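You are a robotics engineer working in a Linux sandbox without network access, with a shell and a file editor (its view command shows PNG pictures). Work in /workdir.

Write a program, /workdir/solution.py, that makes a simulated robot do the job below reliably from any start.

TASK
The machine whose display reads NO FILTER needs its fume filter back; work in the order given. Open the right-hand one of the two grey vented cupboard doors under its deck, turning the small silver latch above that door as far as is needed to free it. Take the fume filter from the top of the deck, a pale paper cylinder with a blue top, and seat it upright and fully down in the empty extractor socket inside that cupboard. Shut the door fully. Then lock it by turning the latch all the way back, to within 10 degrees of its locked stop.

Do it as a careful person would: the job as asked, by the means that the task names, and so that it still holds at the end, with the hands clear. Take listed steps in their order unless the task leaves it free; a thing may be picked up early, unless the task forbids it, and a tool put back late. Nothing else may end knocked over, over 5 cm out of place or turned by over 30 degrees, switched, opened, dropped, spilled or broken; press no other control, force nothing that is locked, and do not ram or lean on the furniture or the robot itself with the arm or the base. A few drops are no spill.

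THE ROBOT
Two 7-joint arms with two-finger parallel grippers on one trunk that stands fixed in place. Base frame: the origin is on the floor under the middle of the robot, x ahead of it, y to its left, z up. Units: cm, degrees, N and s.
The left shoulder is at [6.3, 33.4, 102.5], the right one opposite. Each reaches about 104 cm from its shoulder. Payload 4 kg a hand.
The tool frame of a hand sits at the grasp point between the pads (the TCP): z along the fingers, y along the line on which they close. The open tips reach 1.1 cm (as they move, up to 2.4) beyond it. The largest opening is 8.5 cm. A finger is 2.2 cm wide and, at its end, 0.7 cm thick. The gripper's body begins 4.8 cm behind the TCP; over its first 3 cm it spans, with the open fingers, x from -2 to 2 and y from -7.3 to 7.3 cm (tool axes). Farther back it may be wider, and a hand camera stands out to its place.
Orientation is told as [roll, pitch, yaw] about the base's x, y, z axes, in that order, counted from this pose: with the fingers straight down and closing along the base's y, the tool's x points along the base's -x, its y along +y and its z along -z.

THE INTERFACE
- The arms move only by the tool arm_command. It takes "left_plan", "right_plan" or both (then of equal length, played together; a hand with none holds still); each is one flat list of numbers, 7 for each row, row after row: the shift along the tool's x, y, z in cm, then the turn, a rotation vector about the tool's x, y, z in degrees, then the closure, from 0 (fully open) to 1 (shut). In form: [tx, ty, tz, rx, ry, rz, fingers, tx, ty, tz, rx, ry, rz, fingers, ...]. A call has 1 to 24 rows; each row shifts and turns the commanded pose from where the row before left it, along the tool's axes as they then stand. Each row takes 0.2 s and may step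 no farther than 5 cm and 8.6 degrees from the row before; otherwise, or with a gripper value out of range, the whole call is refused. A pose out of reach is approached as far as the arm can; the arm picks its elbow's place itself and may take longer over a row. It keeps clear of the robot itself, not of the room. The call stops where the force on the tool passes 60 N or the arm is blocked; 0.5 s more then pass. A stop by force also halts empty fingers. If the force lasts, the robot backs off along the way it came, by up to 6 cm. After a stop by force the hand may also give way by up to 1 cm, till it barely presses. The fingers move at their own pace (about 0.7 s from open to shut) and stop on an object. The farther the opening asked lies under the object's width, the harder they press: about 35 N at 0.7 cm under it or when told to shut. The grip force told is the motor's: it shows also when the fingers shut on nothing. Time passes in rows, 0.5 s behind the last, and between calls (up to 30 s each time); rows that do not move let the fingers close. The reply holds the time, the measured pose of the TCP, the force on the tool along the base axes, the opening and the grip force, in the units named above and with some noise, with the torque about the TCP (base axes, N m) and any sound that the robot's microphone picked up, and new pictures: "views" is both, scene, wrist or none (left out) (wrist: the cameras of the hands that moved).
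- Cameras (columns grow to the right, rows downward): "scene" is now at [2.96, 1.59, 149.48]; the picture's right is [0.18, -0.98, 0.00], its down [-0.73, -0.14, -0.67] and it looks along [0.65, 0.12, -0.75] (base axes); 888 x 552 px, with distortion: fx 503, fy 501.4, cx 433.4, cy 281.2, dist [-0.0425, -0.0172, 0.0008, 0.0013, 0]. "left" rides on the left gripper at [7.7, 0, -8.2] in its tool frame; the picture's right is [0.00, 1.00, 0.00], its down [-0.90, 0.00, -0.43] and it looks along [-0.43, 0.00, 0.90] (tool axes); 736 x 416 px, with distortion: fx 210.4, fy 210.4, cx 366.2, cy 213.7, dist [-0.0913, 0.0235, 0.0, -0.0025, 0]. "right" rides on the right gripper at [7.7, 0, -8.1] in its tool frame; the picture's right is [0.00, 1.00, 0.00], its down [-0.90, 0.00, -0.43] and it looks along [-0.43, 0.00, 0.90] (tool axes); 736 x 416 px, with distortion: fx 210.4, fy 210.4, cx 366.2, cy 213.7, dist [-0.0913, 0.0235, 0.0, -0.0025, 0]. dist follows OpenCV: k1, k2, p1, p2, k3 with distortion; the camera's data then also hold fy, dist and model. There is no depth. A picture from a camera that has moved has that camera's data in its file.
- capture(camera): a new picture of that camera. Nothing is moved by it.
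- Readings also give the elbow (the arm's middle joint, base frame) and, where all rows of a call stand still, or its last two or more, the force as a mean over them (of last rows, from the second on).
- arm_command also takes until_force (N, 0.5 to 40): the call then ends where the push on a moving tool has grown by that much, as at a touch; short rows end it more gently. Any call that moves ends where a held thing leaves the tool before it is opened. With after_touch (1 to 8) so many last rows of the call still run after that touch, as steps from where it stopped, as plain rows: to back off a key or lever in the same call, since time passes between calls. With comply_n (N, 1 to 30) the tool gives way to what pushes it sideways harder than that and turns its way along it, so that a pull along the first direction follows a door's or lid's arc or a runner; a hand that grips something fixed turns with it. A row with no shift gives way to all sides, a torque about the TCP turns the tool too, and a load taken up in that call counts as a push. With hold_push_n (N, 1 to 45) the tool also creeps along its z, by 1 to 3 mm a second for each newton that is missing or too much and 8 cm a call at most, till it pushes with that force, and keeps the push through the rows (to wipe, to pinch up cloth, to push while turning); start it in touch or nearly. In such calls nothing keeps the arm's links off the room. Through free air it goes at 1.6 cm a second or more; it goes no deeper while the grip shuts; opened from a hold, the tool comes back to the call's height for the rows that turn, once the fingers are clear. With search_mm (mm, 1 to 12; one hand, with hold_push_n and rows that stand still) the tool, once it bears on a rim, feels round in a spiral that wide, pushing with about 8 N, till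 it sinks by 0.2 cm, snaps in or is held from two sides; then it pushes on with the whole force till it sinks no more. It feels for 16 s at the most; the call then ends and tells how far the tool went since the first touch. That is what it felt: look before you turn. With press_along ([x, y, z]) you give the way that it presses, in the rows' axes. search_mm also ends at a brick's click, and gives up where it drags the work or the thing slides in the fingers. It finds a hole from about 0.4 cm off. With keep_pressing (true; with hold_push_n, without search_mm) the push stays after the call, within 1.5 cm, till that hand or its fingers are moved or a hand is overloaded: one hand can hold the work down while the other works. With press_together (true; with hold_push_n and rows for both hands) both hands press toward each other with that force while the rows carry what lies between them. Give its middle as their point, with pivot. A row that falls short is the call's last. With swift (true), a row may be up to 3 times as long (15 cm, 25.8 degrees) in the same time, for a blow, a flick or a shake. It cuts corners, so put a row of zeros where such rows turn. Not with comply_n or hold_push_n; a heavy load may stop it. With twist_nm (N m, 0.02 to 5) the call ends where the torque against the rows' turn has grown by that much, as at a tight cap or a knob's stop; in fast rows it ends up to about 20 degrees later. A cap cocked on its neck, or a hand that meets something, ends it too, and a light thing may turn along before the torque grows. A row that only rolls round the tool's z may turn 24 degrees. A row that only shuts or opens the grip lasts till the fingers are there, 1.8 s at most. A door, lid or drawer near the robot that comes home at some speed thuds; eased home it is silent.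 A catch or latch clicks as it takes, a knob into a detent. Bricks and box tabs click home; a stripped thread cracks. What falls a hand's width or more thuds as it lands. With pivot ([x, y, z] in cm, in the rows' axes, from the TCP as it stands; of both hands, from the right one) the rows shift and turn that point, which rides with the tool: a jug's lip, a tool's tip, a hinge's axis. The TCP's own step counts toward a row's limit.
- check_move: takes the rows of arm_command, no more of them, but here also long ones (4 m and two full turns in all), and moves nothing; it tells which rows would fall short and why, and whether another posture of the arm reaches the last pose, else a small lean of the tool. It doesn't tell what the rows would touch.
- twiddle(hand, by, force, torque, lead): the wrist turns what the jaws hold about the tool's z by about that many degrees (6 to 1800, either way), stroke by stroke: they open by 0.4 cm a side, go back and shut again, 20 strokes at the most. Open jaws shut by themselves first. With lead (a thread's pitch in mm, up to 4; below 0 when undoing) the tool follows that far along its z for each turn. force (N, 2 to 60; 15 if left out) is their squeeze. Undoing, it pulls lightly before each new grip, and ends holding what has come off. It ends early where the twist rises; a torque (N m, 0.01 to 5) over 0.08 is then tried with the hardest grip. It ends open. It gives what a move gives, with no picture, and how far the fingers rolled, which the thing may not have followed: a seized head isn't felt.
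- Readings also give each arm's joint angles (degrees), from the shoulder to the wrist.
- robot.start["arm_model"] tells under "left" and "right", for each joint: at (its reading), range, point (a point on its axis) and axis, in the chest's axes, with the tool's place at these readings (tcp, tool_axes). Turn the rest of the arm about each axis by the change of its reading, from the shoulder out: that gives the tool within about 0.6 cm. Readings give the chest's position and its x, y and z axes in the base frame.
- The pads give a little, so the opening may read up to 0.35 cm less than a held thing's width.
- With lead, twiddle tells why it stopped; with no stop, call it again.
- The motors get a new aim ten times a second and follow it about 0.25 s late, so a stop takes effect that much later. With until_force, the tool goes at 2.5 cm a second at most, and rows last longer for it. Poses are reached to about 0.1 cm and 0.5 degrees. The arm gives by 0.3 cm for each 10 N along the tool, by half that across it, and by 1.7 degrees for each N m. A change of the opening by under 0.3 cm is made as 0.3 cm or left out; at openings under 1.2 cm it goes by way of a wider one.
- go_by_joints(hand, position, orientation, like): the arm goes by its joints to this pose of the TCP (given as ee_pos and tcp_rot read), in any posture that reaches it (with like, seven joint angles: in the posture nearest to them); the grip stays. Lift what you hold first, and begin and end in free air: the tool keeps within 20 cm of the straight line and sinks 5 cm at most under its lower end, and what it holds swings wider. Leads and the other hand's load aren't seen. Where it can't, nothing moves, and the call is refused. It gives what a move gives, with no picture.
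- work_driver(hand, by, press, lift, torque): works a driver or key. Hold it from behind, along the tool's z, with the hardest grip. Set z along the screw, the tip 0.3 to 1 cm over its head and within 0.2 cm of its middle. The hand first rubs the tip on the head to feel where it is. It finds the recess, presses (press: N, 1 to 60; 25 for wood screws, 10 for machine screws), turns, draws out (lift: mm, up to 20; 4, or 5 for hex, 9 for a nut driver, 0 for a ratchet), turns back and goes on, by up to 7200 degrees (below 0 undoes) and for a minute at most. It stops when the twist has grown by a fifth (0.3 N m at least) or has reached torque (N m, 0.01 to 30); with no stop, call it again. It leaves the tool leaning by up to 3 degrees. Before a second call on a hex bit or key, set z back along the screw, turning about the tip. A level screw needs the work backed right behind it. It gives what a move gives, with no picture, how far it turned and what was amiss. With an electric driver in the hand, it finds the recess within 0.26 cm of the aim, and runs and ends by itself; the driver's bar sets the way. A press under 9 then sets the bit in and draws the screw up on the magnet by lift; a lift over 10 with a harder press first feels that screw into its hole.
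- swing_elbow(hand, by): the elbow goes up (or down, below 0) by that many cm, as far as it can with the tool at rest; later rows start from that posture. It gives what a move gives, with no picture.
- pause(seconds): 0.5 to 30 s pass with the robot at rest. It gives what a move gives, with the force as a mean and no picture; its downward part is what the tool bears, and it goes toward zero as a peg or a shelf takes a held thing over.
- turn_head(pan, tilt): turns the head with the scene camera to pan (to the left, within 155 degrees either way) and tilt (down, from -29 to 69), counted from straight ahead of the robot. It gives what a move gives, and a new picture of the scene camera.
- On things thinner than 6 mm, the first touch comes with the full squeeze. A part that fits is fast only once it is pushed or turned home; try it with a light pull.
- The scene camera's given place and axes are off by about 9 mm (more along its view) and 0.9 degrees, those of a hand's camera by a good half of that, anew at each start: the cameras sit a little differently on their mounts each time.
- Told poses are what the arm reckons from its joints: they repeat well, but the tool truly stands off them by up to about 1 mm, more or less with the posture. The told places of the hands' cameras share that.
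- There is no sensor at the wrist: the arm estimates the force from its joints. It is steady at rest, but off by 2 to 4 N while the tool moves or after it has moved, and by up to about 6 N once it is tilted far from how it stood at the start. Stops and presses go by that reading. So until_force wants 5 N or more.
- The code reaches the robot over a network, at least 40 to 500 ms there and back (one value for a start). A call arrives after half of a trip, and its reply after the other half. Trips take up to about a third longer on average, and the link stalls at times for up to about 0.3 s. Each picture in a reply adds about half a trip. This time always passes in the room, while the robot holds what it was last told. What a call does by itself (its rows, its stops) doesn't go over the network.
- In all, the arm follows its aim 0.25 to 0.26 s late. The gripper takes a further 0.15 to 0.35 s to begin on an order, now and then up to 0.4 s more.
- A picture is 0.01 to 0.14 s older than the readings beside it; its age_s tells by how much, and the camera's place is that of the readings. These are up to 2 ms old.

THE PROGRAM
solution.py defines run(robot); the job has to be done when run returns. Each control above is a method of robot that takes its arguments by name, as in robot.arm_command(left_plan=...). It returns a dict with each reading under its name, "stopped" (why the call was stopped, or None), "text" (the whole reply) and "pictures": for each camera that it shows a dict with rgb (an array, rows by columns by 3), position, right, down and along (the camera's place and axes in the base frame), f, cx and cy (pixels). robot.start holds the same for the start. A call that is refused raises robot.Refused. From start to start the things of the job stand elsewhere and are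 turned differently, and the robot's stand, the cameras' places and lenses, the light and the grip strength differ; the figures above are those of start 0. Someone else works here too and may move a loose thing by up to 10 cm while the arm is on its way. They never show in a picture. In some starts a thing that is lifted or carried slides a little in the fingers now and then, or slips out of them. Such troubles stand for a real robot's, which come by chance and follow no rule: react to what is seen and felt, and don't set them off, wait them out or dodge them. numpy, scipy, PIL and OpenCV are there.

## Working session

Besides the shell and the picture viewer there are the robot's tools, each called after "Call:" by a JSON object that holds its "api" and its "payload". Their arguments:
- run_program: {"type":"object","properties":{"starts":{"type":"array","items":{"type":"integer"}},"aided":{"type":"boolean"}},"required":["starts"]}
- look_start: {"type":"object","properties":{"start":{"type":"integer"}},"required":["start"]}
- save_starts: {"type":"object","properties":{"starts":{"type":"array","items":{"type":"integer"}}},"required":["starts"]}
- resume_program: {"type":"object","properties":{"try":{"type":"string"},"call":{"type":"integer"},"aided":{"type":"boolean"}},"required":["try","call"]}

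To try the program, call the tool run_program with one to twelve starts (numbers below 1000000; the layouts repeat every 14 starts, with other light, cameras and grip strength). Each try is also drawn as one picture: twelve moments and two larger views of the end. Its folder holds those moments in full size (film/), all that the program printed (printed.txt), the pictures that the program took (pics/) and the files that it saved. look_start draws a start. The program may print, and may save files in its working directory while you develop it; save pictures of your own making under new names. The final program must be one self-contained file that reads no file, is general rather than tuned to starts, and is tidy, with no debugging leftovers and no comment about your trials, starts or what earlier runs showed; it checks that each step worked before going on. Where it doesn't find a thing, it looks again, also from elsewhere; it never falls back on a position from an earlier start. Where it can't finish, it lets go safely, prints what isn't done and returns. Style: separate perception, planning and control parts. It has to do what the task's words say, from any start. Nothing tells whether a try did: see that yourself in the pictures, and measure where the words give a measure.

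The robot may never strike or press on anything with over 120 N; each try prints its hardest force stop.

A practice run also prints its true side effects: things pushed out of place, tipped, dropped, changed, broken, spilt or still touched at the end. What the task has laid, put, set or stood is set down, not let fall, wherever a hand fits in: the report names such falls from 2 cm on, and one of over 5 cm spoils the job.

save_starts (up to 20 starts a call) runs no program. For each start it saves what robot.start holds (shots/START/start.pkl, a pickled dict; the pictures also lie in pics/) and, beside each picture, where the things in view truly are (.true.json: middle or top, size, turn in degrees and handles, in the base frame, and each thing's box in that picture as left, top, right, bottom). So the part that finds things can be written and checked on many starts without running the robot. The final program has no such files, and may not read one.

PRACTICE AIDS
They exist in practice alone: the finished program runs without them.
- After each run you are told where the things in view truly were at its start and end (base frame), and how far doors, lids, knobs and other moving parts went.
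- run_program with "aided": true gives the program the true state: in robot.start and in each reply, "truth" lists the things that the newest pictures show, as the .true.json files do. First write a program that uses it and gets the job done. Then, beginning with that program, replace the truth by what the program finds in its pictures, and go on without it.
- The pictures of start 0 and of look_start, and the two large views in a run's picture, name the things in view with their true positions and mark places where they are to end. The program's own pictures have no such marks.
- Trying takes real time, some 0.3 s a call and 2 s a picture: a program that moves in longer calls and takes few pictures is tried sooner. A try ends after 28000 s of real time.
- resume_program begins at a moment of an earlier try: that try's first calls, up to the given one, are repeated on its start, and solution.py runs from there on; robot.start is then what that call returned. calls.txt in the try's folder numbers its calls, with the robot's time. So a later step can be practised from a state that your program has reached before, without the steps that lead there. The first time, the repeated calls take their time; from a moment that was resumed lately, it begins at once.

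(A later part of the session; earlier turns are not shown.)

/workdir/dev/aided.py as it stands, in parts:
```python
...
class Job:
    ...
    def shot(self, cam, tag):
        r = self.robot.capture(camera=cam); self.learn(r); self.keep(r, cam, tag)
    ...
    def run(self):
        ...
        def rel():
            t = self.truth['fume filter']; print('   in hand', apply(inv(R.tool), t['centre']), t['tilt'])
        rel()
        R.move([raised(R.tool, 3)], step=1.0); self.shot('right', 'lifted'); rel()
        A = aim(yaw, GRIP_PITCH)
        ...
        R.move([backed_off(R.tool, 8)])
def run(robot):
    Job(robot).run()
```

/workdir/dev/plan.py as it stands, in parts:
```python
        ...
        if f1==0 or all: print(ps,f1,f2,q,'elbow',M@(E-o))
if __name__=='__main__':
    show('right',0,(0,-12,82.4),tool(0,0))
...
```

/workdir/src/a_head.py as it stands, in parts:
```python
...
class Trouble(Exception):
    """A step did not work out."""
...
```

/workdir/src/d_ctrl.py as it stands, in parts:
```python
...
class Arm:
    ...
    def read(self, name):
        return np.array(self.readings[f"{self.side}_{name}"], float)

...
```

```bash
cd /workdir; grep -v "^  joints" runs/008_start8/printed.txt | sed 's/stopped in row/stop/; s/(right hand): the force on the tool changed by as much as was asked; the commanded pose now l*//; s/err \[[^]]*\]//' | cut -c1-200 | head -75; ls runs/008_start8
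```

```text
  rows 4 t 7.0  q [ -9.  18. -45.  83.  12.  85. 144.] F [ 0.6 -0.1  0.9] open 8.53 0.1  
travel 1 gap 5.2 cost 1.8
  rows 5 t 18.6  q [ 11.  75.  -5.  97.  33. -81.  -1.] F [ 0.8 -2.6  1.9] open 8.53 0.0  
  rows 6 t 20.7  q [  7.  77. -13.  93.  36. -74. -21.] F [ 2.3 -0.5  1.3] open 2.55 0.0  
  rows 11 t 22.9  q [  8.  77. -13.  90.  35. -72. -22.] F [ 0.5 -0.8  2.6] open 2.52 0.1 stop 8  
touch [-0.01 -2.77 82.4 ]
  rows 2 t 24.0  q [  8.  76. -13.  92.  35. -73. -21.] F [ 1.4 -0.9  3.4] open 2.55 0.0  
  rows 4 t 26.0  q [  8.  77. -13.  92.  35. -73. -21.] F [ 4.  -1.8  2.9] open 0.41 29.9  
  rows 22 t 32.2  q [ -4.  82. -33.  91.  42. -62. -69.] F [ 2.8 -1.4  1.8] open 0.41 29.8  
roll 87.99992973408762
  rows 4 t 34.1  q [ -4.  82. -33.  91.  42. -62. -69.] F [ 2.2 -0.9  0.2] open 2.48 0.0  
  rows 2 t 35.1  q [ -7.  82. -32.  97.  43. -65. -67.] F [-0.1  0.4  2.6] open 2.48 0.1  
  rows 17 t 39.1  q [ 10.  76.  -6.  96.  34. -80.   0.] F [ 0.8 -1.7  1.3] open 8.47 0.1  
  rows 2 t 40.3  q [  8.  75.  -4. 103.  36. -86.   2.] F [ 0.4 -2.   1.2] open 8.47 0.0  
  rows 4 t 42.6  q [  8.  75.  -4. 103.  36. -86.   2.] F [ 1.1 -2.2  1.4] open 4.49 0.1  
travel 3 gap 5.3 cost 2.9
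  rows 9 t 55.4  q [ 20. 100.   0.  61.  -1. -40.   0.] F [ 2.7 -1.9  1.6] open 4.49 0.1  
  rows 4 t 57.8  q [ 20. 100.   0.  61.  -1. -40.   0.] F [ 3.1 -3.7  2.1] open 1.16 33.0  
  rows 19 t 62.3  q [ 20.  92.  -2. 101.  -5. -62.   1.] F [ 2.5 -5.3  0.5] open 1.19 33.5  
pulled [  2.31 -23.19  50.5 ]
  rows 4 t 64.1  q [ 20.  91.  -2. 101.  -5. -62.   1.] F [ 2.2 -1.1  1.4] open 4.52 0.0  
  rows 2 t 65.1  q [ 21.  88.  -2. 111.  -5. -69.   0.] F [ 1.6 -1.1  1.1] open 4.52 0.0  
  rows 4 t 67.1  q [ 21.  88.  -2. 111.  -5. -69.   0.] F [ 1.6 -2.3  0.7] open 6.05 0.0  
travel 3 gap 2.9 cost 5.8
  rows 8 t 85.2  q [19. 62. -0. 60. -6. 57. 83.] F [ 1.3 -3.   1.7] open 6.05 0.1  
  rows 4 t 87.0  q [19. 62. -0. 61. -6. 57. 82.] F [ 0.4 -2.5  1.7] open 2.86 0.0  
  rows 18 t 91.2  q [ 52.  43.  15. 109. -25.  25.  26.] F [ 1.5 -1.8  1.1] open 2.86 0.2  
  rows 4 t 93.2  q [ 52.  43.  15. 109. -25.  25.  26.] F [ 1.5 -1.7  1.1] open 6.05 0.2  
  rows 4 t 94.6  q [ 57.  35.  22. 106. -21.  38.  23.] F [ 0.1 -0.9  0.2] open 6.05 0.0  
  rows 4 t 97.1  q [ 57.  35.  22. 106. -21.  38.  23.] F [-0.1 -0.9  0.5] open 8.53 0.1  
travel 3 gap 3.3 cost 14.2
  rows 9 t 118.2  q [ 28.  96.  -2.  64.   8. -56.  -1.] F [1.6 0.5 2.1] open 8.53 0.1  
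socket {'name': 'first extractor socket', 'top': [84.1, 14.8, 51.5], 'size': [6.9, 6.9], 'yaw': -45.0} [-1.48 13.08 51.5 ]
  rows 7 t 121.2  q [ 26.  94.  -0.  97.   9. -85.   2.] F [1.4 0.  0.8] open 8.53 0.1  
filter [-4.03 20.15 92.5 ] yaw 10.0
travel 3 gap 3.5 cost 0.2
  rows 5 t 134.4  q [ 32.  63.  -1.  68.   4. -26.  -2.] F [ 1.  -1.6  2.4] open 8.53 0.1  
filter now [-4.03 20.15 93.  ]
  rows 9 t 137.1  q [ 32.  72.  -2.  46.   6. -13.  -3.] F [ 0.4 -0.6 -0.1] open 8.53 0.0  
  rows 4 t 139.3  q [ 32.  72.  -2.  46.   6. -13.  -3.] F [ 0.8 -0.5 -0.1] open 6.15 33.1  
   in hand [ 0.41 -0.11  0.18] 0
  rows 4 t 141.1  q [ 32.  70.  -3.  46.   6. -10.  -3.] F [ 0.8  0.1 -0.1] open 6.15 32.9  
   in hand [ 0.36 -0.17  0.16] 0
  rows 14 t 145.5  q [ 25.  42.  -2. 122.   9. -60.  -1.] F [1.6 0.4 1. ] open 6.15 32.9  
   in hand [ 0.46 -0.1   0.16] 1
  rows 16 t 149.5  q [ 25.  92.  -1.  98.   9. -85.   2.] F [1.4 0.2 0.7] open 6.15 33.2  
   in hand [ 0.46 -0.08  0.15] 0
  rows 19 t 161.0  q [ 29. 101.  -2.  39.  10. -35.  -5.] F [ 2.6 -1.1 -1. ] open 6.15 32.6  
   in hand [ 0.46 -0.09  0.16] 0
  rows 23 t 165.8  q [ 29. 109.  -2.  26.  11. -31.  -6.] F [ 2.  -0.9  2.2] open 6.15 32.6 stop 20  
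seated [-1.51 13.   58.16]
   in hand [ 0.4  -0.09  0.19] 0
  rows 4 t 168.0  q [ 29. 109.  -2.  27.  11. -32.  -6.] F [ 1.1 -0.2  0.4] open 8.53 0.1  
  rows 12 t 171.1  q [ 28.  97.  -2.  63.   8. -55.  -0.] F [3.3 0.2 1.1] open 8.53 0.1  
{'name': 'fume filter', 'centre': [84.1, 15.0, 58.5], 'size': [6.4, 6.4, 14.0], 'yaw': -32.0, 'tilt': 0, 'foot_top_z': [51.5, 65.5]}
  rows 7 t 173.3  q [ 24.  92.  -2.  98.  10. -85.   4.] F [ 2.6 -0.9  0.4] open 8.53 0.1  
  rows 4 t 175.4  q [ 24.  92.  -2.  98.  10. -85.   4.] F [ 2.4 -1.1  0.1] open 6.05 0.2  
travel 3 gap 3.6 cost 5.6
  rows 8 t 192.9  q [ 41.  43.  -0. 109.  -0.  24.   5.] F [ 0.9 -2.2  0.7] open 6.05 0.0  
  rows 4 t 194.8  q [ 41.  43.  -0. 109.  -0.  24.   5.] F [ 0.4 -2.4  0. ] open 2.86 0.0  
  rows 20 t 199.6  q [ 12.  70. -23.  46.  18.  67.  79.] F [ 0.9 -3.5  0.4] open 2.86 0.1  
  rows 4 t 201.7  q [ 12.  70. -23.  46.  18.  67.  79.] F [ 0.7 -3.1 -0.4] open 6.05 0.1  
  rows 4 t 203.2  q [ 12.  63. -23.  46.  16.  73.  78.] F [ 0.2 -2.5 -1.3] open 6.05 0.0  
  rows 4 t 205.7  q [ 12.  63. -23.  46.  16.  73.  78.] F [ 0.1 -2.3 -1.6] open 0.0 25.3  
travel 3 gap 4.5 cost 6.4
  rows 17 t 224.8  q [ 17.  80.  -2.  88.  16. -54.  -2.] F [ 0.6 -1.4  2. ] open 0.0 25.1  
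  rows 18 t 228.2  q [ 16.  83.  -3.  82.  20. -56.  -3.] F [ 0.8 -2.3  1.4] open 0.0 25.3 stop 14  ['heard: click']
pushed [ 4.87 -0.67 65.97]
  rows 3 t 229.6  q [ 14.  79.  -2.  95.  20. -65.   0.] F [ 1.3 -0.5  1.7] open 0.0 25.1  
  rows 4 t 231.8  q [ 14.  79.  -2.  95.  20. -65.   0.] F [ 1.5 -0.7  1.6] open 8.53 0.1  
travel 1 gap 5.5 cost 1.8
  rows 5 t 235.2  q [ 11.  75.  -4.  97.  33. -81.  -1.] F [ 1.3 -1.2  1.1] open 8.53 0.0  
  rows 16 t 239.2  q [ -5.  82. -32.  93.  42. -63. -70.] F [ 3.1 -0.8  1.4] open 2.55 0.1  
  rows 11 t 241.5  q [ -3.  82. -32.  90.  42. -62. -71.] F [ 1.1 -0.7  2.8] open 2.55 0.1 stop 8  
touch [-0.04 -2.74 82.41]
calls.txt
film
film.png
pics
printed.txt
shots.pkl
solution.py
```

```bash
cd /workdir; cat > dev/shots.py <<'EOF'
import pickle,cv2,numpy as np,glob,sys
def load(run):
    S=pickle.load(open(glob.glob(f'/workdir/runs/{run}*/shots.pkl')[0],'rb'))
    for s in S: s['pic']['rgb']=cv2.imdecode(s['pic']['rgb'],1)
    return S
def sheet(ims,cols,out='/workdir/pics/z.png',scale=1):
    ims=[cv2.resize(i,None,fx=scale,fy=scale,interpolation=cv2.INTER_AREA) for i in ims]
    h=max(i.shape[0] for i in ims);w=max(i.shape[1] for i in ims)
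    c=np.zeros((-(-len(ims)//cols)*h,cols*w,3),np.uint8)
    for k,i in enumerate(ims): c[k//cols*h:k//cols*h+i.shape[0],k%cols*w:k%cols*w+i.shape[1]]=i
    cv2.imwrite(out,c[:,:,::-1])
def label(im,t):
    im=im.copy();cv2.putText(im,t,(4,20),0,0.7,(255,255,0),2);return im
if __name__=='__main__':
    S=load(sys.argv[1]);sheet([label(s['pic']['rgb'],s['tag']) for s in S if s['tag'] in sys.argv[4:]],int(sys.argv[2]),scale=float(sys.argv[3]))
EOF
python3 dev/shots.py 008 3 0.75 unlock_far unlock_near unlock_after handle top36 top90 socket_near filter_far filter_near grasped above released
```

```text
(no output)
```

View /workdir/pics/z.png

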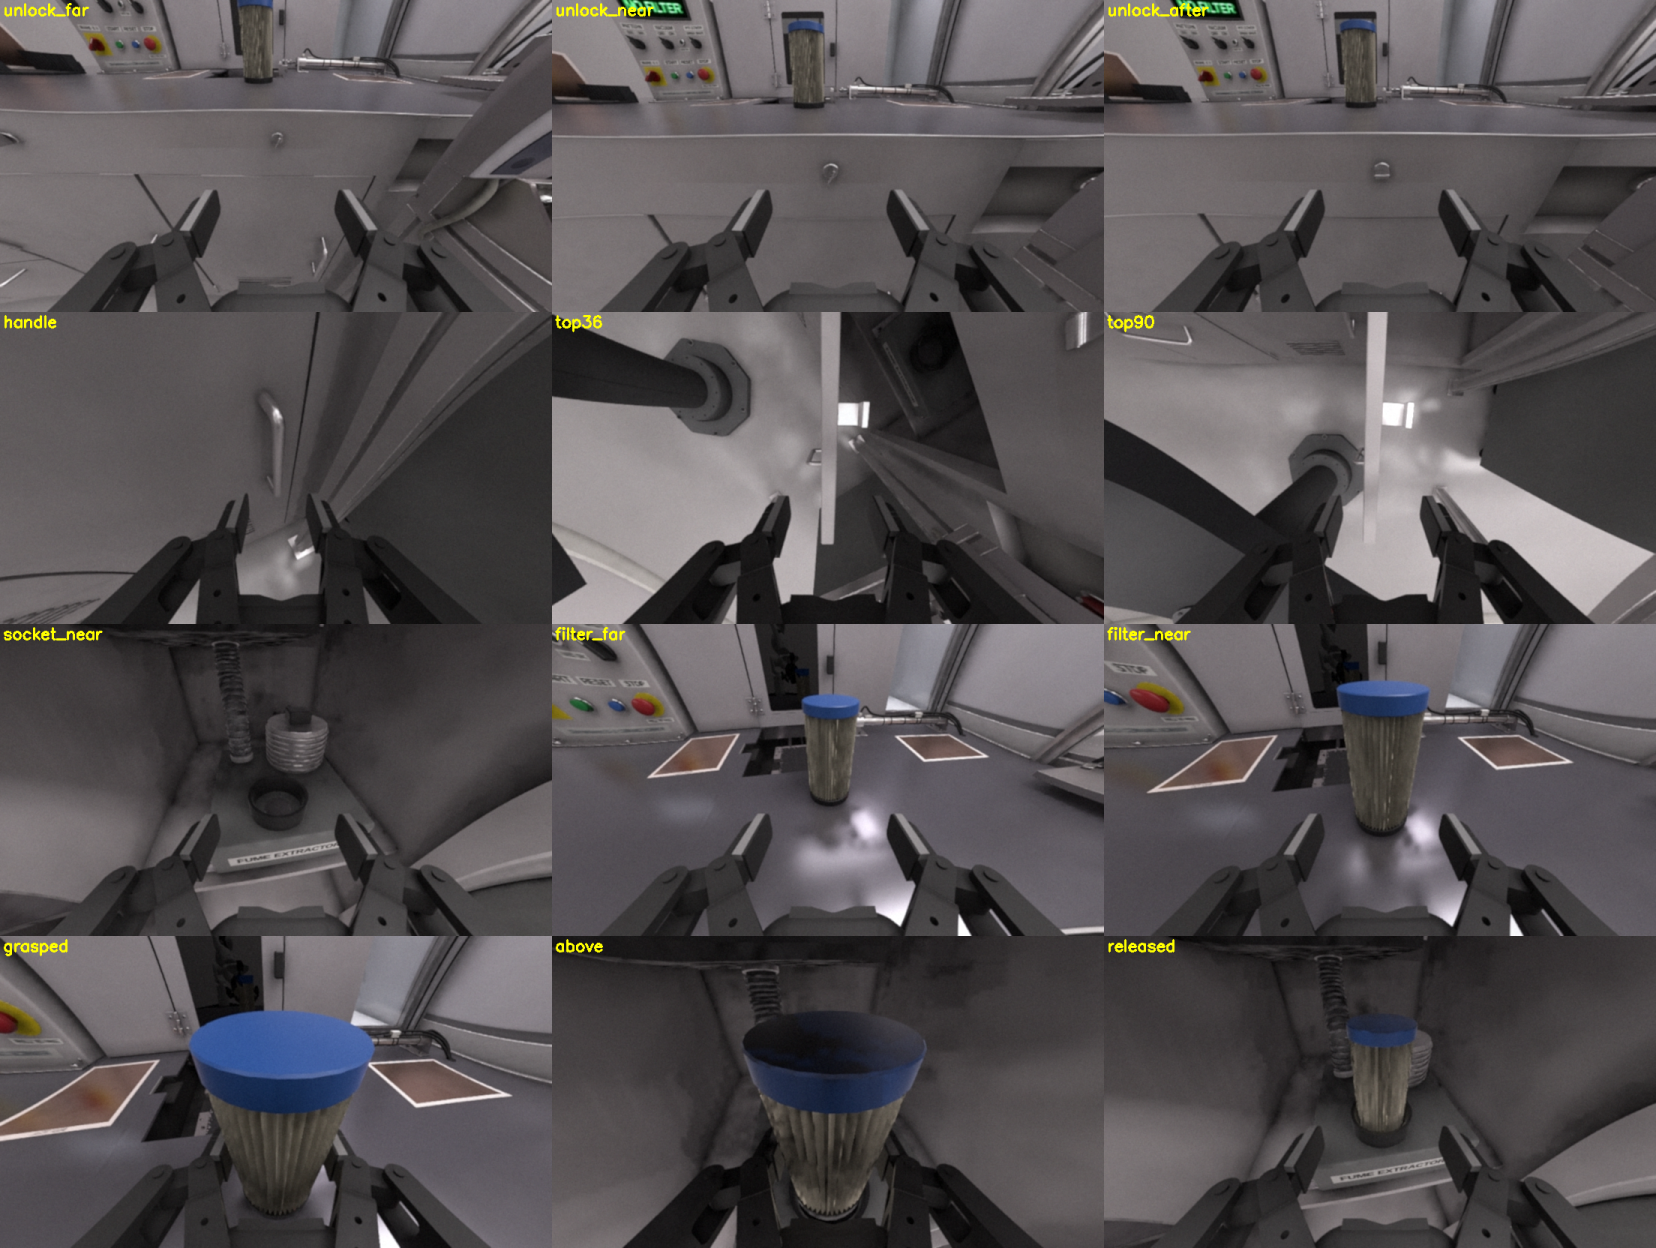

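```bash
cd /workdir; cat > dev/quiet.py <<'EOF'


import builtins
def print(*a, **k):
    with open('log.txt', 'a') as f: builtins.print(*a, **k, file=f)
EOF
python3 - <<'EOF'
s=open('/workdir/dev/aided.py').read()
s=s.replace("""def run(robot):
    Job(robot).run()""","""def run(robot):
    j=Job(robot)
    try: j.run()
    except Exception as e:
        import traceback; print(traceback.format_exc()); builtins.print('FAILED',e)
        robot.pause(seconds=2); j.shot('right','fail'); j.shot('scene','fail_scene'); print(j.truth['fume filter'])
""").replace("t['tilt'])\n","t['tilt'])\n            if R.opening<5: raise Trouble('lost')\n")
open('/workdir/dev/aided.py','w').write(s)
EOF
cat src/a_head.py src/c_plan.py src/d_ctrl.py dev/aided.py dev/quiet.py > solution.py; python3 -c "import solution"
```

```text
(no output)
```

Call:
{"api": "run_program", "payload": {"starts": [0,1,4,5,10,12], "aided": true}}

```text
start 0: the program ran to its end; ended at 263 s after 111 calls; force stops 0; side effects: none; picture: runs/009_start0/film.png
truly, at the start (base frame, cm): first filter cupboard door middle [66.9, 0.2, 43.7], turned to 0.0 degrees (shut 0.0, open 95.0); fume filter middle [80.8, -9.7, 93.0], turned 141.0 degrees; first filter cupboard latch middle [69.6, 0.2, 79.4], turned to 25.0 degrees (shut 0.0, open 90.0); ceramic blank middle [64.8, -42.8, 90.5], turned -45.0 degrees; ceramic blank middle [65.3, -43.2, 90.4], turned -45.0 degrees; ceramic blank middle [65.7, -43.6, 90.4], turned -45.0 degrees; ceramic blank middle [66.1, -44.1, 90.4], turned -45.0 degrees; ceramic blank middle [66.5, -44.6, 90.5], turned -45.0 degrees; ceramic blank middle [67.0, -45.0, 90.5], turned -45.0 degrees; ceramic blank middle [67.4, -45.4, 90.5], turned -45.0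 degrees; ceramic blank middle [67.9, -45.8, 90.4], turned -45.0 degrees; ceramic blank middle [68.3, -46.3, 90.5], turned -45.0 degrees; ceramic blank middle [68.8, -46.7, 90.4], turned -45.0 degrees; ceramic blank middle [69.2, -47.1, 90.5], turned -45.0 degrees; ceramic blank middle [69.6, -47.6, 90.4], turned -45.0 degrees; ceramic blank middle [70.1, -47.9, 90.5], turned -45.0 degrees
truly, at the end (base frame, cm): first filter cupboard door middle [66.9, 0.2, 43.7], turned to -0.0 degrees (shut 0.0, open 95.0); fume filter middle [77.2, 8.0, 58.5], turned 172.0 degrees; first filter cupboard latch middle [70.6, -0.8, 79.1], turned to -0.0 degrees (shut 0.0, open 90.0); ceramic blank middle [64.8, -42.8, 90.5], turned -45.0 degrees; ceramic blank middle [65.3, -43.2, 90.4], turned -45.0 degrees; ceramic blank middle [65.7, -43.6, 90.4], turned -45.0 degrees; ceramic blank middle [66.1, -44.1, 90.4], turned -45.0 degrees; ceramic blank middle [66.5, -44.6, 90.5], turned -45.0 degrees; ceramic blank middle [67.0, -45.0, 90.5], turned -45.0 degrees; ceramic blank middle [67.4, -45.4, 90.5], turned -45.0 degrees; ceramic blank middle [67.9, -45.8, 90.4], turned -45.0 degrees; ceramic blank middle [68.3, -46.3, 90.5], turned -45.0 degrees; ceramic blank middle [68.8, -46.7, 90.4], turned -45.0 degrees; ceramic blank middle [69.2, -47.1, 90.5], turned -45.0 degrees; ceramic blank middle [69.6, -47.6, 90.4], turned -45.0 degrees; ceramic blank middle [70.1, -47.9, 90.5], turned -45.0 degrees
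truly, parts that move: first filter cupboard door turns from 0 (shut) to 95 (open) degrees: 0 at the start, 0 to 91.3 on the way, -0 at the end; first filter cupboard latch turns from 0 (shut) to 90 (open) degrees: 25 at the start, -0 to 88 on the way, -0 at the end; first supply cupboard latch turns from 0 (shut) to 90 (open) degrees: 0 at the start, 0 to 0 on the way, 0 at the end; air dump button slides from 0 (shut) to 4 (open) mm: -0 at the start, -0 to -0 on the way, -0 at the end; first pattern switch turns from 0 (shut) to 60 (open) degrees: 0 at the start, 0 to 0 on the way, 0 at the end; first supply cupboard door turns from 0 (shut) to 95 (open) degrees: 0 at the start, 0 to 0 on the way, 0 at the end; first chuck fixture slides from 0 (shut) to 323 (open) mm: 0 at the start, 0 to 0 on the way, 0 at the end; first pit shutter slides from 200 (shut) to 0 (open) mm: 0 at the start, 0 to 0 on the way, 0 at the end

start 1: the program ran to its end; ended at 251 s after 110 calls; force stops 0; side effects: none; picture: runs/009_start1/film.png
truly, at the start (base frame, cm): first filter cupboard door middle [74.0, 0.2, 43.7], turned to 0.0 degrees (shut 0.0, open 95.0); fume filter middle [85.7, 21.2, 93.0], turned -173.0 degrees; first filter cupboard latch middle [76.7, 0.2, 79.4], turned to 25.0 degrees (shut 0.0, open 90.0); first supply cupboard latch middle [52.6, 24.3, 79.1], turned to 0.0 degrees (shut 0.0, open 90.0); ceramic blank middle [71.9, -42.8, 90.5], turned -45.0 degrees; ceramic blank middle [72.4, -43.2, 90.4], turned -45.0 degrees; ceramic blank middle [72.8, -43.6, 90.4], turned -45.0 degrees; ceramic blank middle [73.2, -44.1, 90.4], turned -45.0 degrees
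truly, at the end (base frame, cm): first filter cupboard door middle [74.0, 0.2, 43.7], turned to -0.0 degrees (shut 0.0, open 95.0); fume filter middle [83.9, 7.9, 58.5], turned 173.0 degrees; first filter cupboard latch middle [77.7, -0.8, 79.1], turned to -0.0 degrees (shut 0.0, open 90.0); ceramic blank middle [71.9, -42.8, 90.5], turned -45.0 degrees; ceramic blank middle [72.4, -43.2, 90.4], turned -45.0 degrees; ceramic blank middle [72.8, -43.6, 90.4], turned -45.0 degrees; ceramic blank middle [73.2, -44.1, 90.4], turned -45.0 degrees; ceramic blank middle [73.6, -44.6, 90.5], turned -45.0 degrees; ceramic blank middle [74.1, -45.0, 90.5], turned -45.0 degrees; ceramic blank middle [74.5, -45.4, 90.5], turned -45.0 degrees; ceramic blank middle [75.0, -45.8, 90.4], turned -45.0 degrees; ceramic blank middle [75.3, -46.3, 90.5], turned -45.0 degrees; ceramic blank middle [75.8, -46.7, 90.4], turned -45.0 degrees; ceramic blank middle [76.3, -47.1, 90.5], turned -45.0 degrees; ceramic blank middle [76.6, -47.6, 90.4], turned -45.0 degrees; ceramic blank middle [77.1, -47.9, 90.5], turned -45.0 degrees
truly, parts that move: first filter cupboard door turns from 0 (shut) to 95 (open) degrees: 0 at the start, 0 to 91.2 on the way, -0 at the end; first filter cupboard latch turns from 0 (shut) to 90 (open) degrees: 25 at the start, -0 to 87.8 on the way, -0 at the end; first supply cupboard latch turns from 0 (shut) to 90 (open) degrees: 0 at the start, 0 to 0 on the way, 0 at the end; first vacuum switch turns from 0 (shut) to 60 (open) degrees: 0 at the start, 0 to 0 on the way, 0 at the end; first pattern switch turns from 0 (shut) to 60 (open) degrees: 0 at the start, 0 to 0 on the way, 0 at the end; first cover switch turns from 0 (shut) to 60 (open) degrees: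 0 at the start, 0 to 0 on the way, 0 at the end; first start button slides from 0 (shut) to 4 (open) mm: -0 at the start, -0 to -0 on the way, -0 at the end; first reset button slides from 0 (shut) to 4 (open) mm: -0 at the start, -0 to -0 on the way, -0 at the end

start 4: the program ran to its end; ended at 254 s after 110 calls; force stops 0; side effects: none; picture: runs/009_start4/film.png
truly, at the start (base frame, cm): first filter cupboard door middle [66.9, 14.3, 43.7], turned to 0.0 degrees (shut 0.0, open 95.0); fume filter middle [64.2, 21.1, 93.0], turned -16.0 degrees; first filter cupboard latch middle [69.6, 14.3, 79.4], turned to 25.0 degrees (shut 0.0, open 90.0); first supply cupboard latch middle [45.5, 38.4, 79.1], turned to 0.0 degrees (shut 0.0, open 90.0); ceramic blank middle [64.8, -28.7, 90.5], turned -45.0 degrees; ceramic blank middle [65.3, -29.1, 90.4], turned -45.0 degrees; ceramic blank middle [65.7, -29.5, 90.4], turned -45.0 degrees
truly, at the end (base frame, cm): first filter cupboard door middle [66.9, 14.3, 43.7], turned to -0.0 degrees (shut 0.0, open 95.0); fume filter middle [77.1, 21.8, 58.5], turned -21.0 degrees; first filter cupboard latch middle [70.6, 13.3, 79.1], turned to -0.0 degrees (shut 0.0, open 90.0); ceramic blank middle [64.8, -28.7, 90.5], turned -45.0 degrees; ceramic blank middle [65.3, -29.1, 90.4], turned -45.0 degrees; ceramic blank middle [65.7, -29.5, 90.4], turned -45.0 degrees; ceramic blank middle [66.1, -30.0, 90.4], turned -45.0 degrees; ceramic blank middle [66.5, -30.4, 90.5], turned -45.0 degrees; ceramic blank middle [67.0, -30.8, 90.5], turned -45.0 degrees; ceramic blank middle [67.4, -31.3, 90.5], turned -45.0 degrees; ceramic blank middle [67.9, -31.7, 90.4], turned -45.0 degrees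; ceramic blank middle [68.2, -32.2, 90.5], turned -45.0 degrees; ceramic blank middle [68.7, -32.6, 90.4], turned -45.0 degrees; ceramic blank middle [69.2, -33.0, 90.5], turned -45.0 degrees; ceramic blank middle [69.6, -33.5, 90.4], turned -45.0 degrees; ceramic blank middle [70.1, -33.8, 90.5], turned -45.0 degrees
truly, parts that move: first filter cupboard door turns from 0 (shut) to 95 (open) degrees: 0 at the start, 0 to 91.3 on the way, -0 at the end; first filter cupboard latch turns from 0 (shut) to 90 (open) degrees: 25 at the start, -0 to 87.8 on the way, -0 at the end; first supply cupboard latch turns from 0 (shut) to 90 (open) degrees: 0 at the start, 0 to 0 on the way, 0 at the end; first supply cupboard door turns from 0 (shut) to 95 (open) degrees: 0 at the start, 0 to 0 on the way, 0 at the end; first chuck fixture slides from 0 (shut) to 323 (open) mm: 0 at the start, 0 to 0 on the way, 0 at the end; first pit shutter slides from 200 (shut) to 0 (open) mm: 0 at the start, 0 to 0 on the way, 0 at the end; air dump button slides from 0 (shut) to 4 (open) mm: -0 at the start, -0 to -0 on the way, -0 at the end; laser off button slides from 0 (shut) to 4 (open) mm: -0 at the start, -0 to -0 on the way, -0 at the end

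start 5: the program ran to its end; ended at 267 s after 111 calls; force stops 0; side effects: none; picture: runs/009_start5/film.png
truly, at the start (base frame, cm): first filter cupboard door middle [63.3, 3.7, 43.7], turned to 0.0 degrees (shut 0.0, open 95.0); fume filter middle [42.2, 27.5, 93.0], turned -144.0 degrees; first filter cupboard latch middle [66.1, 3.7, 79.4], turned to 25.0 degrees (shut 0.0, open 90.0); first supply cupboard latch middle [41.9, 27.8, 79.1], turned to 0.0 degrees (shut 0.0, open 90.0)
truly, at the end (base frame, cm): first filter cupboard door middle [63.3, 3.7, 43.7], turned to -0.0 degrees (shut 0.0, open 95.0); fume filter middle [73.7, 11.3, 58.5], turned 176.0 degrees; first filter cupboard latch middle [67.1, 2.7, 79.1], turned to -0.0 degrees (shut 0.0, open 90.0); ceramic blank middle [61.3, -39.3, 90.5], turned -45.0 degrees; ceramic blank middle [61.7, -39.7, 90.4], turned -45.0 degrees; ceramic blank middle [62.2, -40.1, 90.4], turned -45.0 degrees; ceramic blank middle [62.6, -40.6, 90.4], turned -45.0 degrees; ceramic blank middle [63.0, -41.0, 90.5], turned -45.0 degrees; ceramic blank middle [63.5, -41.4, 90.5], turned -45.0 degrees; ceramic blank middle [63.9, -41.9, 90.5], turned -45.0 degrees; ceramic blank middle [64.4, -42.3, 90.4], turned -45.0 degrees; ceramic blank middle [64.7, -42.8, 90.5], turned -45.0 degrees; ceramic blank middle [65.2, -43.1, 90.4], turned -45.0 degrees; ceramic blank middle [65.7, -43.6, 90.5], turned -45.0 degrees; ceramic blank middle [66.0, -44.0, 90.4], turned -45.0 degrees; ceramic blank middle [66.5, -44.4, 90.5], turned -45.0 degrees
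truly, parts that move: first filter cupboard door turns from 0 (shut) to 95 (open) degrees: 0 at the start, 0 to 90.9 on the way, -0 at the end; first filter cupboard latch turns from 0 (shut) to 90 (open) degrees: 25 at the start, -0 to 87.7 on the way, -0 at the end; first supply cupboard latch turns from 0 (shut) to 90 (open) degrees: 0 at the start, 0 to 0 on the way, 0 at the end; first cover switch turns from 0 (shut) to 60 (open) degrees: 0 at the start, 0 to 0 on the way, 0 at the end; first vacuum switch turns from 0 (shut) to 60 (open) degrees: 0 at the start, 0 to 0 on the way, 0 at the end; first pattern switch turns from 0 (shut) to 60 (open) degrees: 0 at the start, 0 to 0 on the way, 0 at the end; first stop button slides from 0 (shut) to 5 (open) mm: 0 at the start, 0 to 0 on the way, 0 at the end; first reset button slides from 0 (shut) to 4 (open) mm: -0 at the start, -0 to -0 on the way, -0 at the end

start 10: the program ran to its end; ended at 270 s after 111 calls; force stops 0; side effects: none; picture: runs/009_start10/film.png
truly, at the start (base frame, cm): first filter cupboard door middle [66.9, 7.2, 43.7], turned to 0.0 degrees (shut 0.0, open 95.0); fume filter middle [79.9, 20.3, 93.0], turned -52.0 degrees; first filter cupboard latch middle [69.6, 7.3, 79.4], turned to 25.0 degrees (shut 0.0, open 90.0); first supply cupboard latch middle [45.5, 31.4, 79.1], turned to 0.0 degrees (shut 0.0, open 90.0); ceramic blank middle [64.8, -35.7, 90.5], turned -45.0 degrees; ceramic blank middle [65.3, -36.2, 90.4], turned -45.0 degrees; ceramic blank middle [65.7, -36.6, 90.4], turned -45.0 degrees; ceramic blank middle [66.1, -37.0, 90.4], turned -45.0 degrees; ceramic blank middle [66.5, -37.5, 90.5], turned -45.0 degrees; ceramic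 blank middle [67.0, -37.9, 90.5], turned -45.0 degrees; ceramic blank middle [67.4, -38.3, 90.5], turned -45.0 degrees; ceramic blank middle [67.9, -38.7, 90.4], turned -45.0 degrees; ceramic blank middle [68.3, -39.2, 90.5], turned -45.0 degrees; ceramic blank middle [68.8, -39.6, 90.4], turned -45.0 degrees; ceramic blank middle [69.2, -40.0, 90.5], turned -45.0 degrees; ceramic blank middle [69.6, -40.5, 90.4], turned -45.0 degrees
truly, at the end (base frame, cm): first filter cupboard door middle [66.9, 7.2, 43.7], turned to -0.0 degrees (shut 0.0, open 95.0); fume filter middle [76.1, 14.4, 57.3], turned -54.0 degrees; first filter cupboard latch middle [70.6, 6.3, 79.1], turned to -0.0 degrees (shut 0.0, open 90.0); ceramic blank middle [64.8, -35.7, 90.5], turned -45.0 degrees; ceramic blank middle [65.3, -36.2, 90.4], turned -45.0 degrees; ceramic blank middle [65.7, -36.6, 90.4], turned -45.0 degrees; ceramic blank middle [66.1, -37.0, 90.4], turned -45.0 degrees; ceramic blank middle [66.5, -37.5, 90.5], turned -45.0 degrees; ceramic blank middle [67.0, -37.9, 90.5], turned -45.0 degrees; ceramic blank middle [67.4, -38.3, 90.5], turned -45.0 degrees; ceramic blank middle [67.9, -38.7, 90.4], turned -45.0 degrees; ceramic blank middle [68.3, -39.2, 90.5], turned -45.0 degrees; ceramic blank middle [68.8, -39.6, 90.4], turned -45.0 degrees; ceramic blank middle [69.2, -40.0, 90.5], turned -45.0 degrees; ceramic blank middle [69.6, -40.5, 90.4], turned -45.0 degrees; ceramic blank middle [70.1, -40.9, 90.5], turned -45.0 degrees
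truly, parts that move: first filter cupboard door turns from 0 (shut) to 95 (open) degrees: 0 at the start, 0 to 91.3 on the way, -0 at the end; first filter cupboard latch turns from 0 (shut) to 90 (open) degrees: 25 at the start, -0 to 87.8 on the way, -0 at the end; first supply cupboard latch turns from 0 (shut) to 90 (open) degrees: 0 at the start, 0 to 0 on the way, 0 at the end; first vacuum switch turns from 0 (shut) to 60 (open) degrees: 0 at the start, 0 to 0 on the way, 0 at the end; first cover switch turns from 0 (shut) to 60 (open) degrees: 0 at the start, 0 to 0 on the way, 0 at the end; first pattern switch turns from 0 (shut) to 60 (open) degrees: 0 at the start, 0 to 0 on the way, 0 at the end; first supply cupboard door turns from 0 (shut) to 95 (open) degrees: 0 at the start, 0 to 0 on the way, 0 at the end; first chuck fixture slides from 0 (shut) to 323 (open) mm: 0 at the start, 0 to 0 on the way, 0 at the end

start 12: the program ran to its end; ended at 259 s after 111 calls; force stops 0; side effects: none; picture: runs/009_start12/film.png
truly, at the start (base frame, cm): first filter cupboard door middle [66.9, 0.1, 43.7], turned to 0.0 degrees (shut 0.0, open 95.0); fume filter middle [57.1, 34.2, 93.0], turned -50.0 degrees; first filter cupboard latch middle [69.6, 0.2, 79.4], turned to 25.0 degrees (shut 0.0, open 90.0); first supply cupboard latch middle [45.5, 24.3, 79.1], turned to 0.0 degrees (shut 0.0, open 90.0); ceramic blank middle [64.8, -42.8, 90.5], turned -45.0 degrees; ceramic blank middle [65.3, -43.2, 90.4], turned -45.0 degrees; ceramic blank middle [65.7, -43.7, 90.4], turned -45.0 degrees; ceramic blank middle [66.1, -44.1, 90.4], turned -45.0 degrees; ceramic blank middle [66.5, -44.6, 90.5], turned -45.0 degrees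; ceramic blank middle [67.0, -45.0, 90.5], turned -45.0 degrees; ceramic blank middle [67.4, -45.4, 90.5], turned -45.0 degrees; ceramic blank middle [67.9, -45.8, 90.4], turned -45.0 degrees; ceramic blank middle [68.2, -46.3, 90.5], turned -45.0 degrees; ceramic blank middle [68.7, -46.7, 90.4], turned -45.0 degrees
truly, at the end (base frame, cm): first filter cupboard door middle [66.9, 0.1, 43.7], turned to -0.0 degrees (shut 0.0, open 95.0); fume filter middle [77.1, 7.8, 58.5], turned -67.0 degrees; first filter cupboard latch middle [70.6, -0.8, 79.1], turned to -0.0 degrees (shut 0.0, open 90.0); ceramic blank middle [64.8, -42.8, 90.5], turned -45.0 degrees; ceramic blank middle [65.3, -43.2, 90.4], turned -45.0 degrees; ceramic blank middle [65.7, -43.7, 90.4], turned -45.0 degrees; ceramic blank middle [66.1, -44.1, 90.4], turned -45.0 degrees; ceramic blank middle [66.5, -44.6, 90.5], turned -45.0 degrees; ceramic blank middle [67.0, -45.0, 90.5], turned -45.0 degrees; ceramic blank middle [67.4, -45.4, 90.5], turned -45.0 degrees; ceramic blank middle [67.9, -45.8, 90.4], turned -45.0 degrees; ceramic blank middle [68.2, -46.3, 90.5], turned -45.0 degrees; ceramic blank middle [68.7, -46.7, 90.4], turned -45.0 degrees; ceramic blank middle [69.2, -47.1, 90.5], turned -45.0 degrees; ceramic blank middle [69.6, -47.6, 90.4], turned -45.0 degrees; ceramic blank middle [70.1, -48.0, 90.5], turned -45.0 degrees
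truly, parts that move: first filter cupboard door turns from 0 (shut) to 95 (open) degrees: 0 at the start, 0 to 91.4 on the way, -0 at the end; first filter cupboard latch turns from 0 (shut) to 90 (open) degrees: 25 at the start, -0 to 87.9 on the way, -0 at the end; first supply cupboard latch turns from 0 (shut) to 90 (open) degrees: 0 at the start, 0 to 0 on the way, 0 at the end; first vacuum switch turns from 0 (shut) to 60 (open) degrees: 0 at the start, 0 to 0 on the way, 0 at the end; first cover switch turns from 0 (shut) to 60 (open) degrees: 0 at the start, 0 to 0 on the way, 0 at the end; first pattern switch turns from 0 (shut) to 60 (open) degrees: 0 at the start, 0 to 0 on the way, 0 at the end; first stop button slides from 0 (shut) to 5 (open) mm: 0 at the start, 0 to 0 on the way, 0 at the end; first reset button slides from 0 (shut) to 4 (open) mm: -0 at the start, -0 to -0 on the way, -0 at the end
```

```bash
cd /workdir; for s in 0 1 4 5 10 12; do echo "== $s"; grep -E "MOVED|in hand|seated|REFUSED|^filter|^socket|pushed|^roll|thud|fume" runs/009_start$s/log.txt | cut -c1-130 | tr '\n' ';' | sed 's/   in hand//g'; echo; grep travel runs/009_start$s/log.txt | awk '{printf "%s/%s ", $4, $6}'; echo; done; python3 dev/shots.py 009_start10 3 0.6 grasped lifted carried mouth above seated released
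```

```text
== 0
roll 88.0001977979515;socket {'name': 'first extractor socket', 'top': [77.1, 7.8, 51.5], 'size': [6.9, 6.9], 'yaw': -45.0} [-1.48 13.22 51.5 ];filter [13.51  3.46 92.5 ] yaw 40.0;filter now [13.51  3.46 93.  ]; [ 0.43 -0.01  0.34] 0; [ 0.51 -0.05  0.37] 0; [0.42 0.03 0.29] 0; [ 0.42 -0.05  0.32] 0; [ 0.43 -0.04  0.33] 0;seated [-1.54 13.05 58.16]; [ 0.45 -0.02  0.35] 0;{'name': 'fume filter', 'centre': [77.2, 8.0, 58.5], 'size': [6.4, 6.4, 14.0], 'yaw': 172.0, 'tilt': 0, 'foot_top_z': [51.5, 65.5];pushed [ 4.88 -0.63 65.9 ];roll -0.6569197008178923;
5.6/2.2 5.3/3.2 3.0/5.8 3.3/14.6 3.4/1.8 3.7/5.6 4.5/6.7 5.4/2.2 
== 1
roll 87.69997584117306;socket {'name': 'first extractor socket', 'top': [84.1, 7.8, 51.5], 'size': [6.9, 6.9], 'yaw': -45.0} [-1.56 13.15 51.5 ];filter [-9.9  23.76 92.5 ] yaw 10.0;filter now [-9.9  23.76 93.  ]; [0.45 0.32 0.39] 0; [0.42 0.33 0.41] 0; [0.38 0.29 0.38] 0; [0.41 0.29 0.32] 0; [0.46 0.32 0.3 ] 0;seated [-1.56 12.97 60.98]; [0.43 0.28 0.35] 0;{'name': 'fume filter', 'centre': [83.9, 7.9, 58.5], 'size': [6.4, 6.4, 14.0], 'yaw': 173.0, 'tilt': 0, 'foot_top_z': [51.5, 65.5];pushed [ 4.85 -0.53 65.94];roll -6.993609324798825;
5.3/2.3 5.2/3.4 3.1/5.8 3.3/14.7 3.8/0.1 3.5/5.6 4.5/6.7 5.3/2.3 
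== 4
roll 87.79917344785804;socket {'name': 'first extractor socket', 'top': [77.1, 21.9, 51.5], 'size': [6.9, 6.9], 'yaw': -45.0} [-1.48 13.22 51.5 ];filter [-10.04   3.54  92.5 ] yaw 0.0;filter now [-10.04   3.54  93.  ]; [ 0.45 -0.05  0.24] 0; [ 0.48 -0.01  0.12] 0; [ 0.41 -0.    0.16] 0; [-0.21 -0.01  0.27] 3; [-0.69 -0.01  0.51] 1;seated [-1.45 13.07 59.3 ]; [-0.7   0.05  0.5 ] 1;{'name': 'fume filter', 'centre': [77.1, 21.8, 58.5], 'size': [6.4, 6.4, 14.0], 'yaw': -21.0, 'tilt': 0, 'foot_top_z': [51.5, 65.5;pushed [ 4.94 -0.57 66.03];roll -7.191407836058774;
5.6/1.1 5.2/3.5 3.0/5.8 3.3/14.1 3.4/0.3 3.6/5.6 4.5/7.1 5.3/1.1 
== 5
roll 87.69883476903642;socket {'name': 'first extractor socket', 'top': [73.5, 11.3, 51.5], 'size': [6.9, 6.9], 'yaw': -45.0} [-1.56 13.15 51.5 ];filter [-35.14   2.47  92.5 ] yaw -30.0;filter now [-35.14   2.47  93.  ]; [0.48 0.04 0.24] 0; [ 0.46 -0.01  0.21] 0; [ 0.38 -0.07  0.19] 1; [ 0.47 -0.01  0.25] 0; [ 0.43 -0.03  0.2 ] 0;seated [-1.49 12.99 58.11]; [0.46 0.02 0.2 ] 0;{'name': 'fume filter', 'centre': [73.7, 11.3, 58.5], 'size': [6.4, 6.4, 14.0], 'yaw': 176.0, 'tilt': 0, 'foot_top_z': [51.5, 65.5;pushed [ 4.95 -0.62 66.02];roll -5.99848304448924;
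5.2/1.9 5.3/2.9 3.1/5.9 3.3/15.6 3.3/2.5 3.6/5.6 4.5/8.4 5.4/1.9 
== 10
roll 87.7999758089023;socket {'name': 'first extractor socket', 'top': [77.1, 14.9, 51.5], 'size': [6.9, 6.9], 'yaw': -45.0} [-1.48 13.22 51.5 ];filter [-3.32 19.02 92.5 ] yaw 10.0;filter now [-3.32 19.02 93.  ]; [0.39 0.01 0.18] 0; [0.34 0.02 0.17] 0; [-2.26  0.02  2.21] 0; [-2.26  0.03  2.12] 0; [-1.74 -0.01 -0.11] 55;seated [-1.51 13.   60.38]; [-1.44  0.01 -0.42] 65;{'name': 'fume filter', 'centre': [76.1, 14.4, 57.3], 'size': [6.4, 6.4, 14.0], 'yaw': -54.0, 'tilt': 90, 'foot_top_z': [53.6, 61.;pushed [ 4.78 -0.64 66.01];roll -7.099983770807628;
6.8/1.6 5.1/3.1 3.0/5.8 3.3/13.9 3.5/0.1 3.4/5.6 4.5/6.6 5.4/1.6 
== 12
roll 88.0;socket {'name': 'first extractor socket', 'top': [77.1, 7.8, 51.5], 'size': [6.9, 6.9], 'yaw': -45.0} [-1.48 13.22 51.5 ];filter [-34.29  17.75  92.5 ] yaw -10.0;filter now [-34.29  17.75  93.  ]; [0.49 0.03 0.18] 0; [ 0.47 -0.03  0.15] 0; [0.42 0.01 0.13] 1; [ 0.51 -0.01  0.19] 0; [-0.13  0.    0.31] 2;seated [-1.5  13.1  58.72]; [-0.14 -0.03  0.31] 0;{'name': 'fume filter', 'centre': [77.1, 7.8, 58.5], 'size': [6.4, 6.4, 14.0], 'yaw': -67.0, 'tilt': 0, 'foot_top_z': [51.5, 65.5];pushed [ 4.97 -0.63 65.97];roll -7.597040726764012;
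7.3/2.2 5.1/3.2 3.1/5.8 3.3/14.6 3.3/0.3 3.7/5.6 4.5/6.6 5.4/2.2 
```

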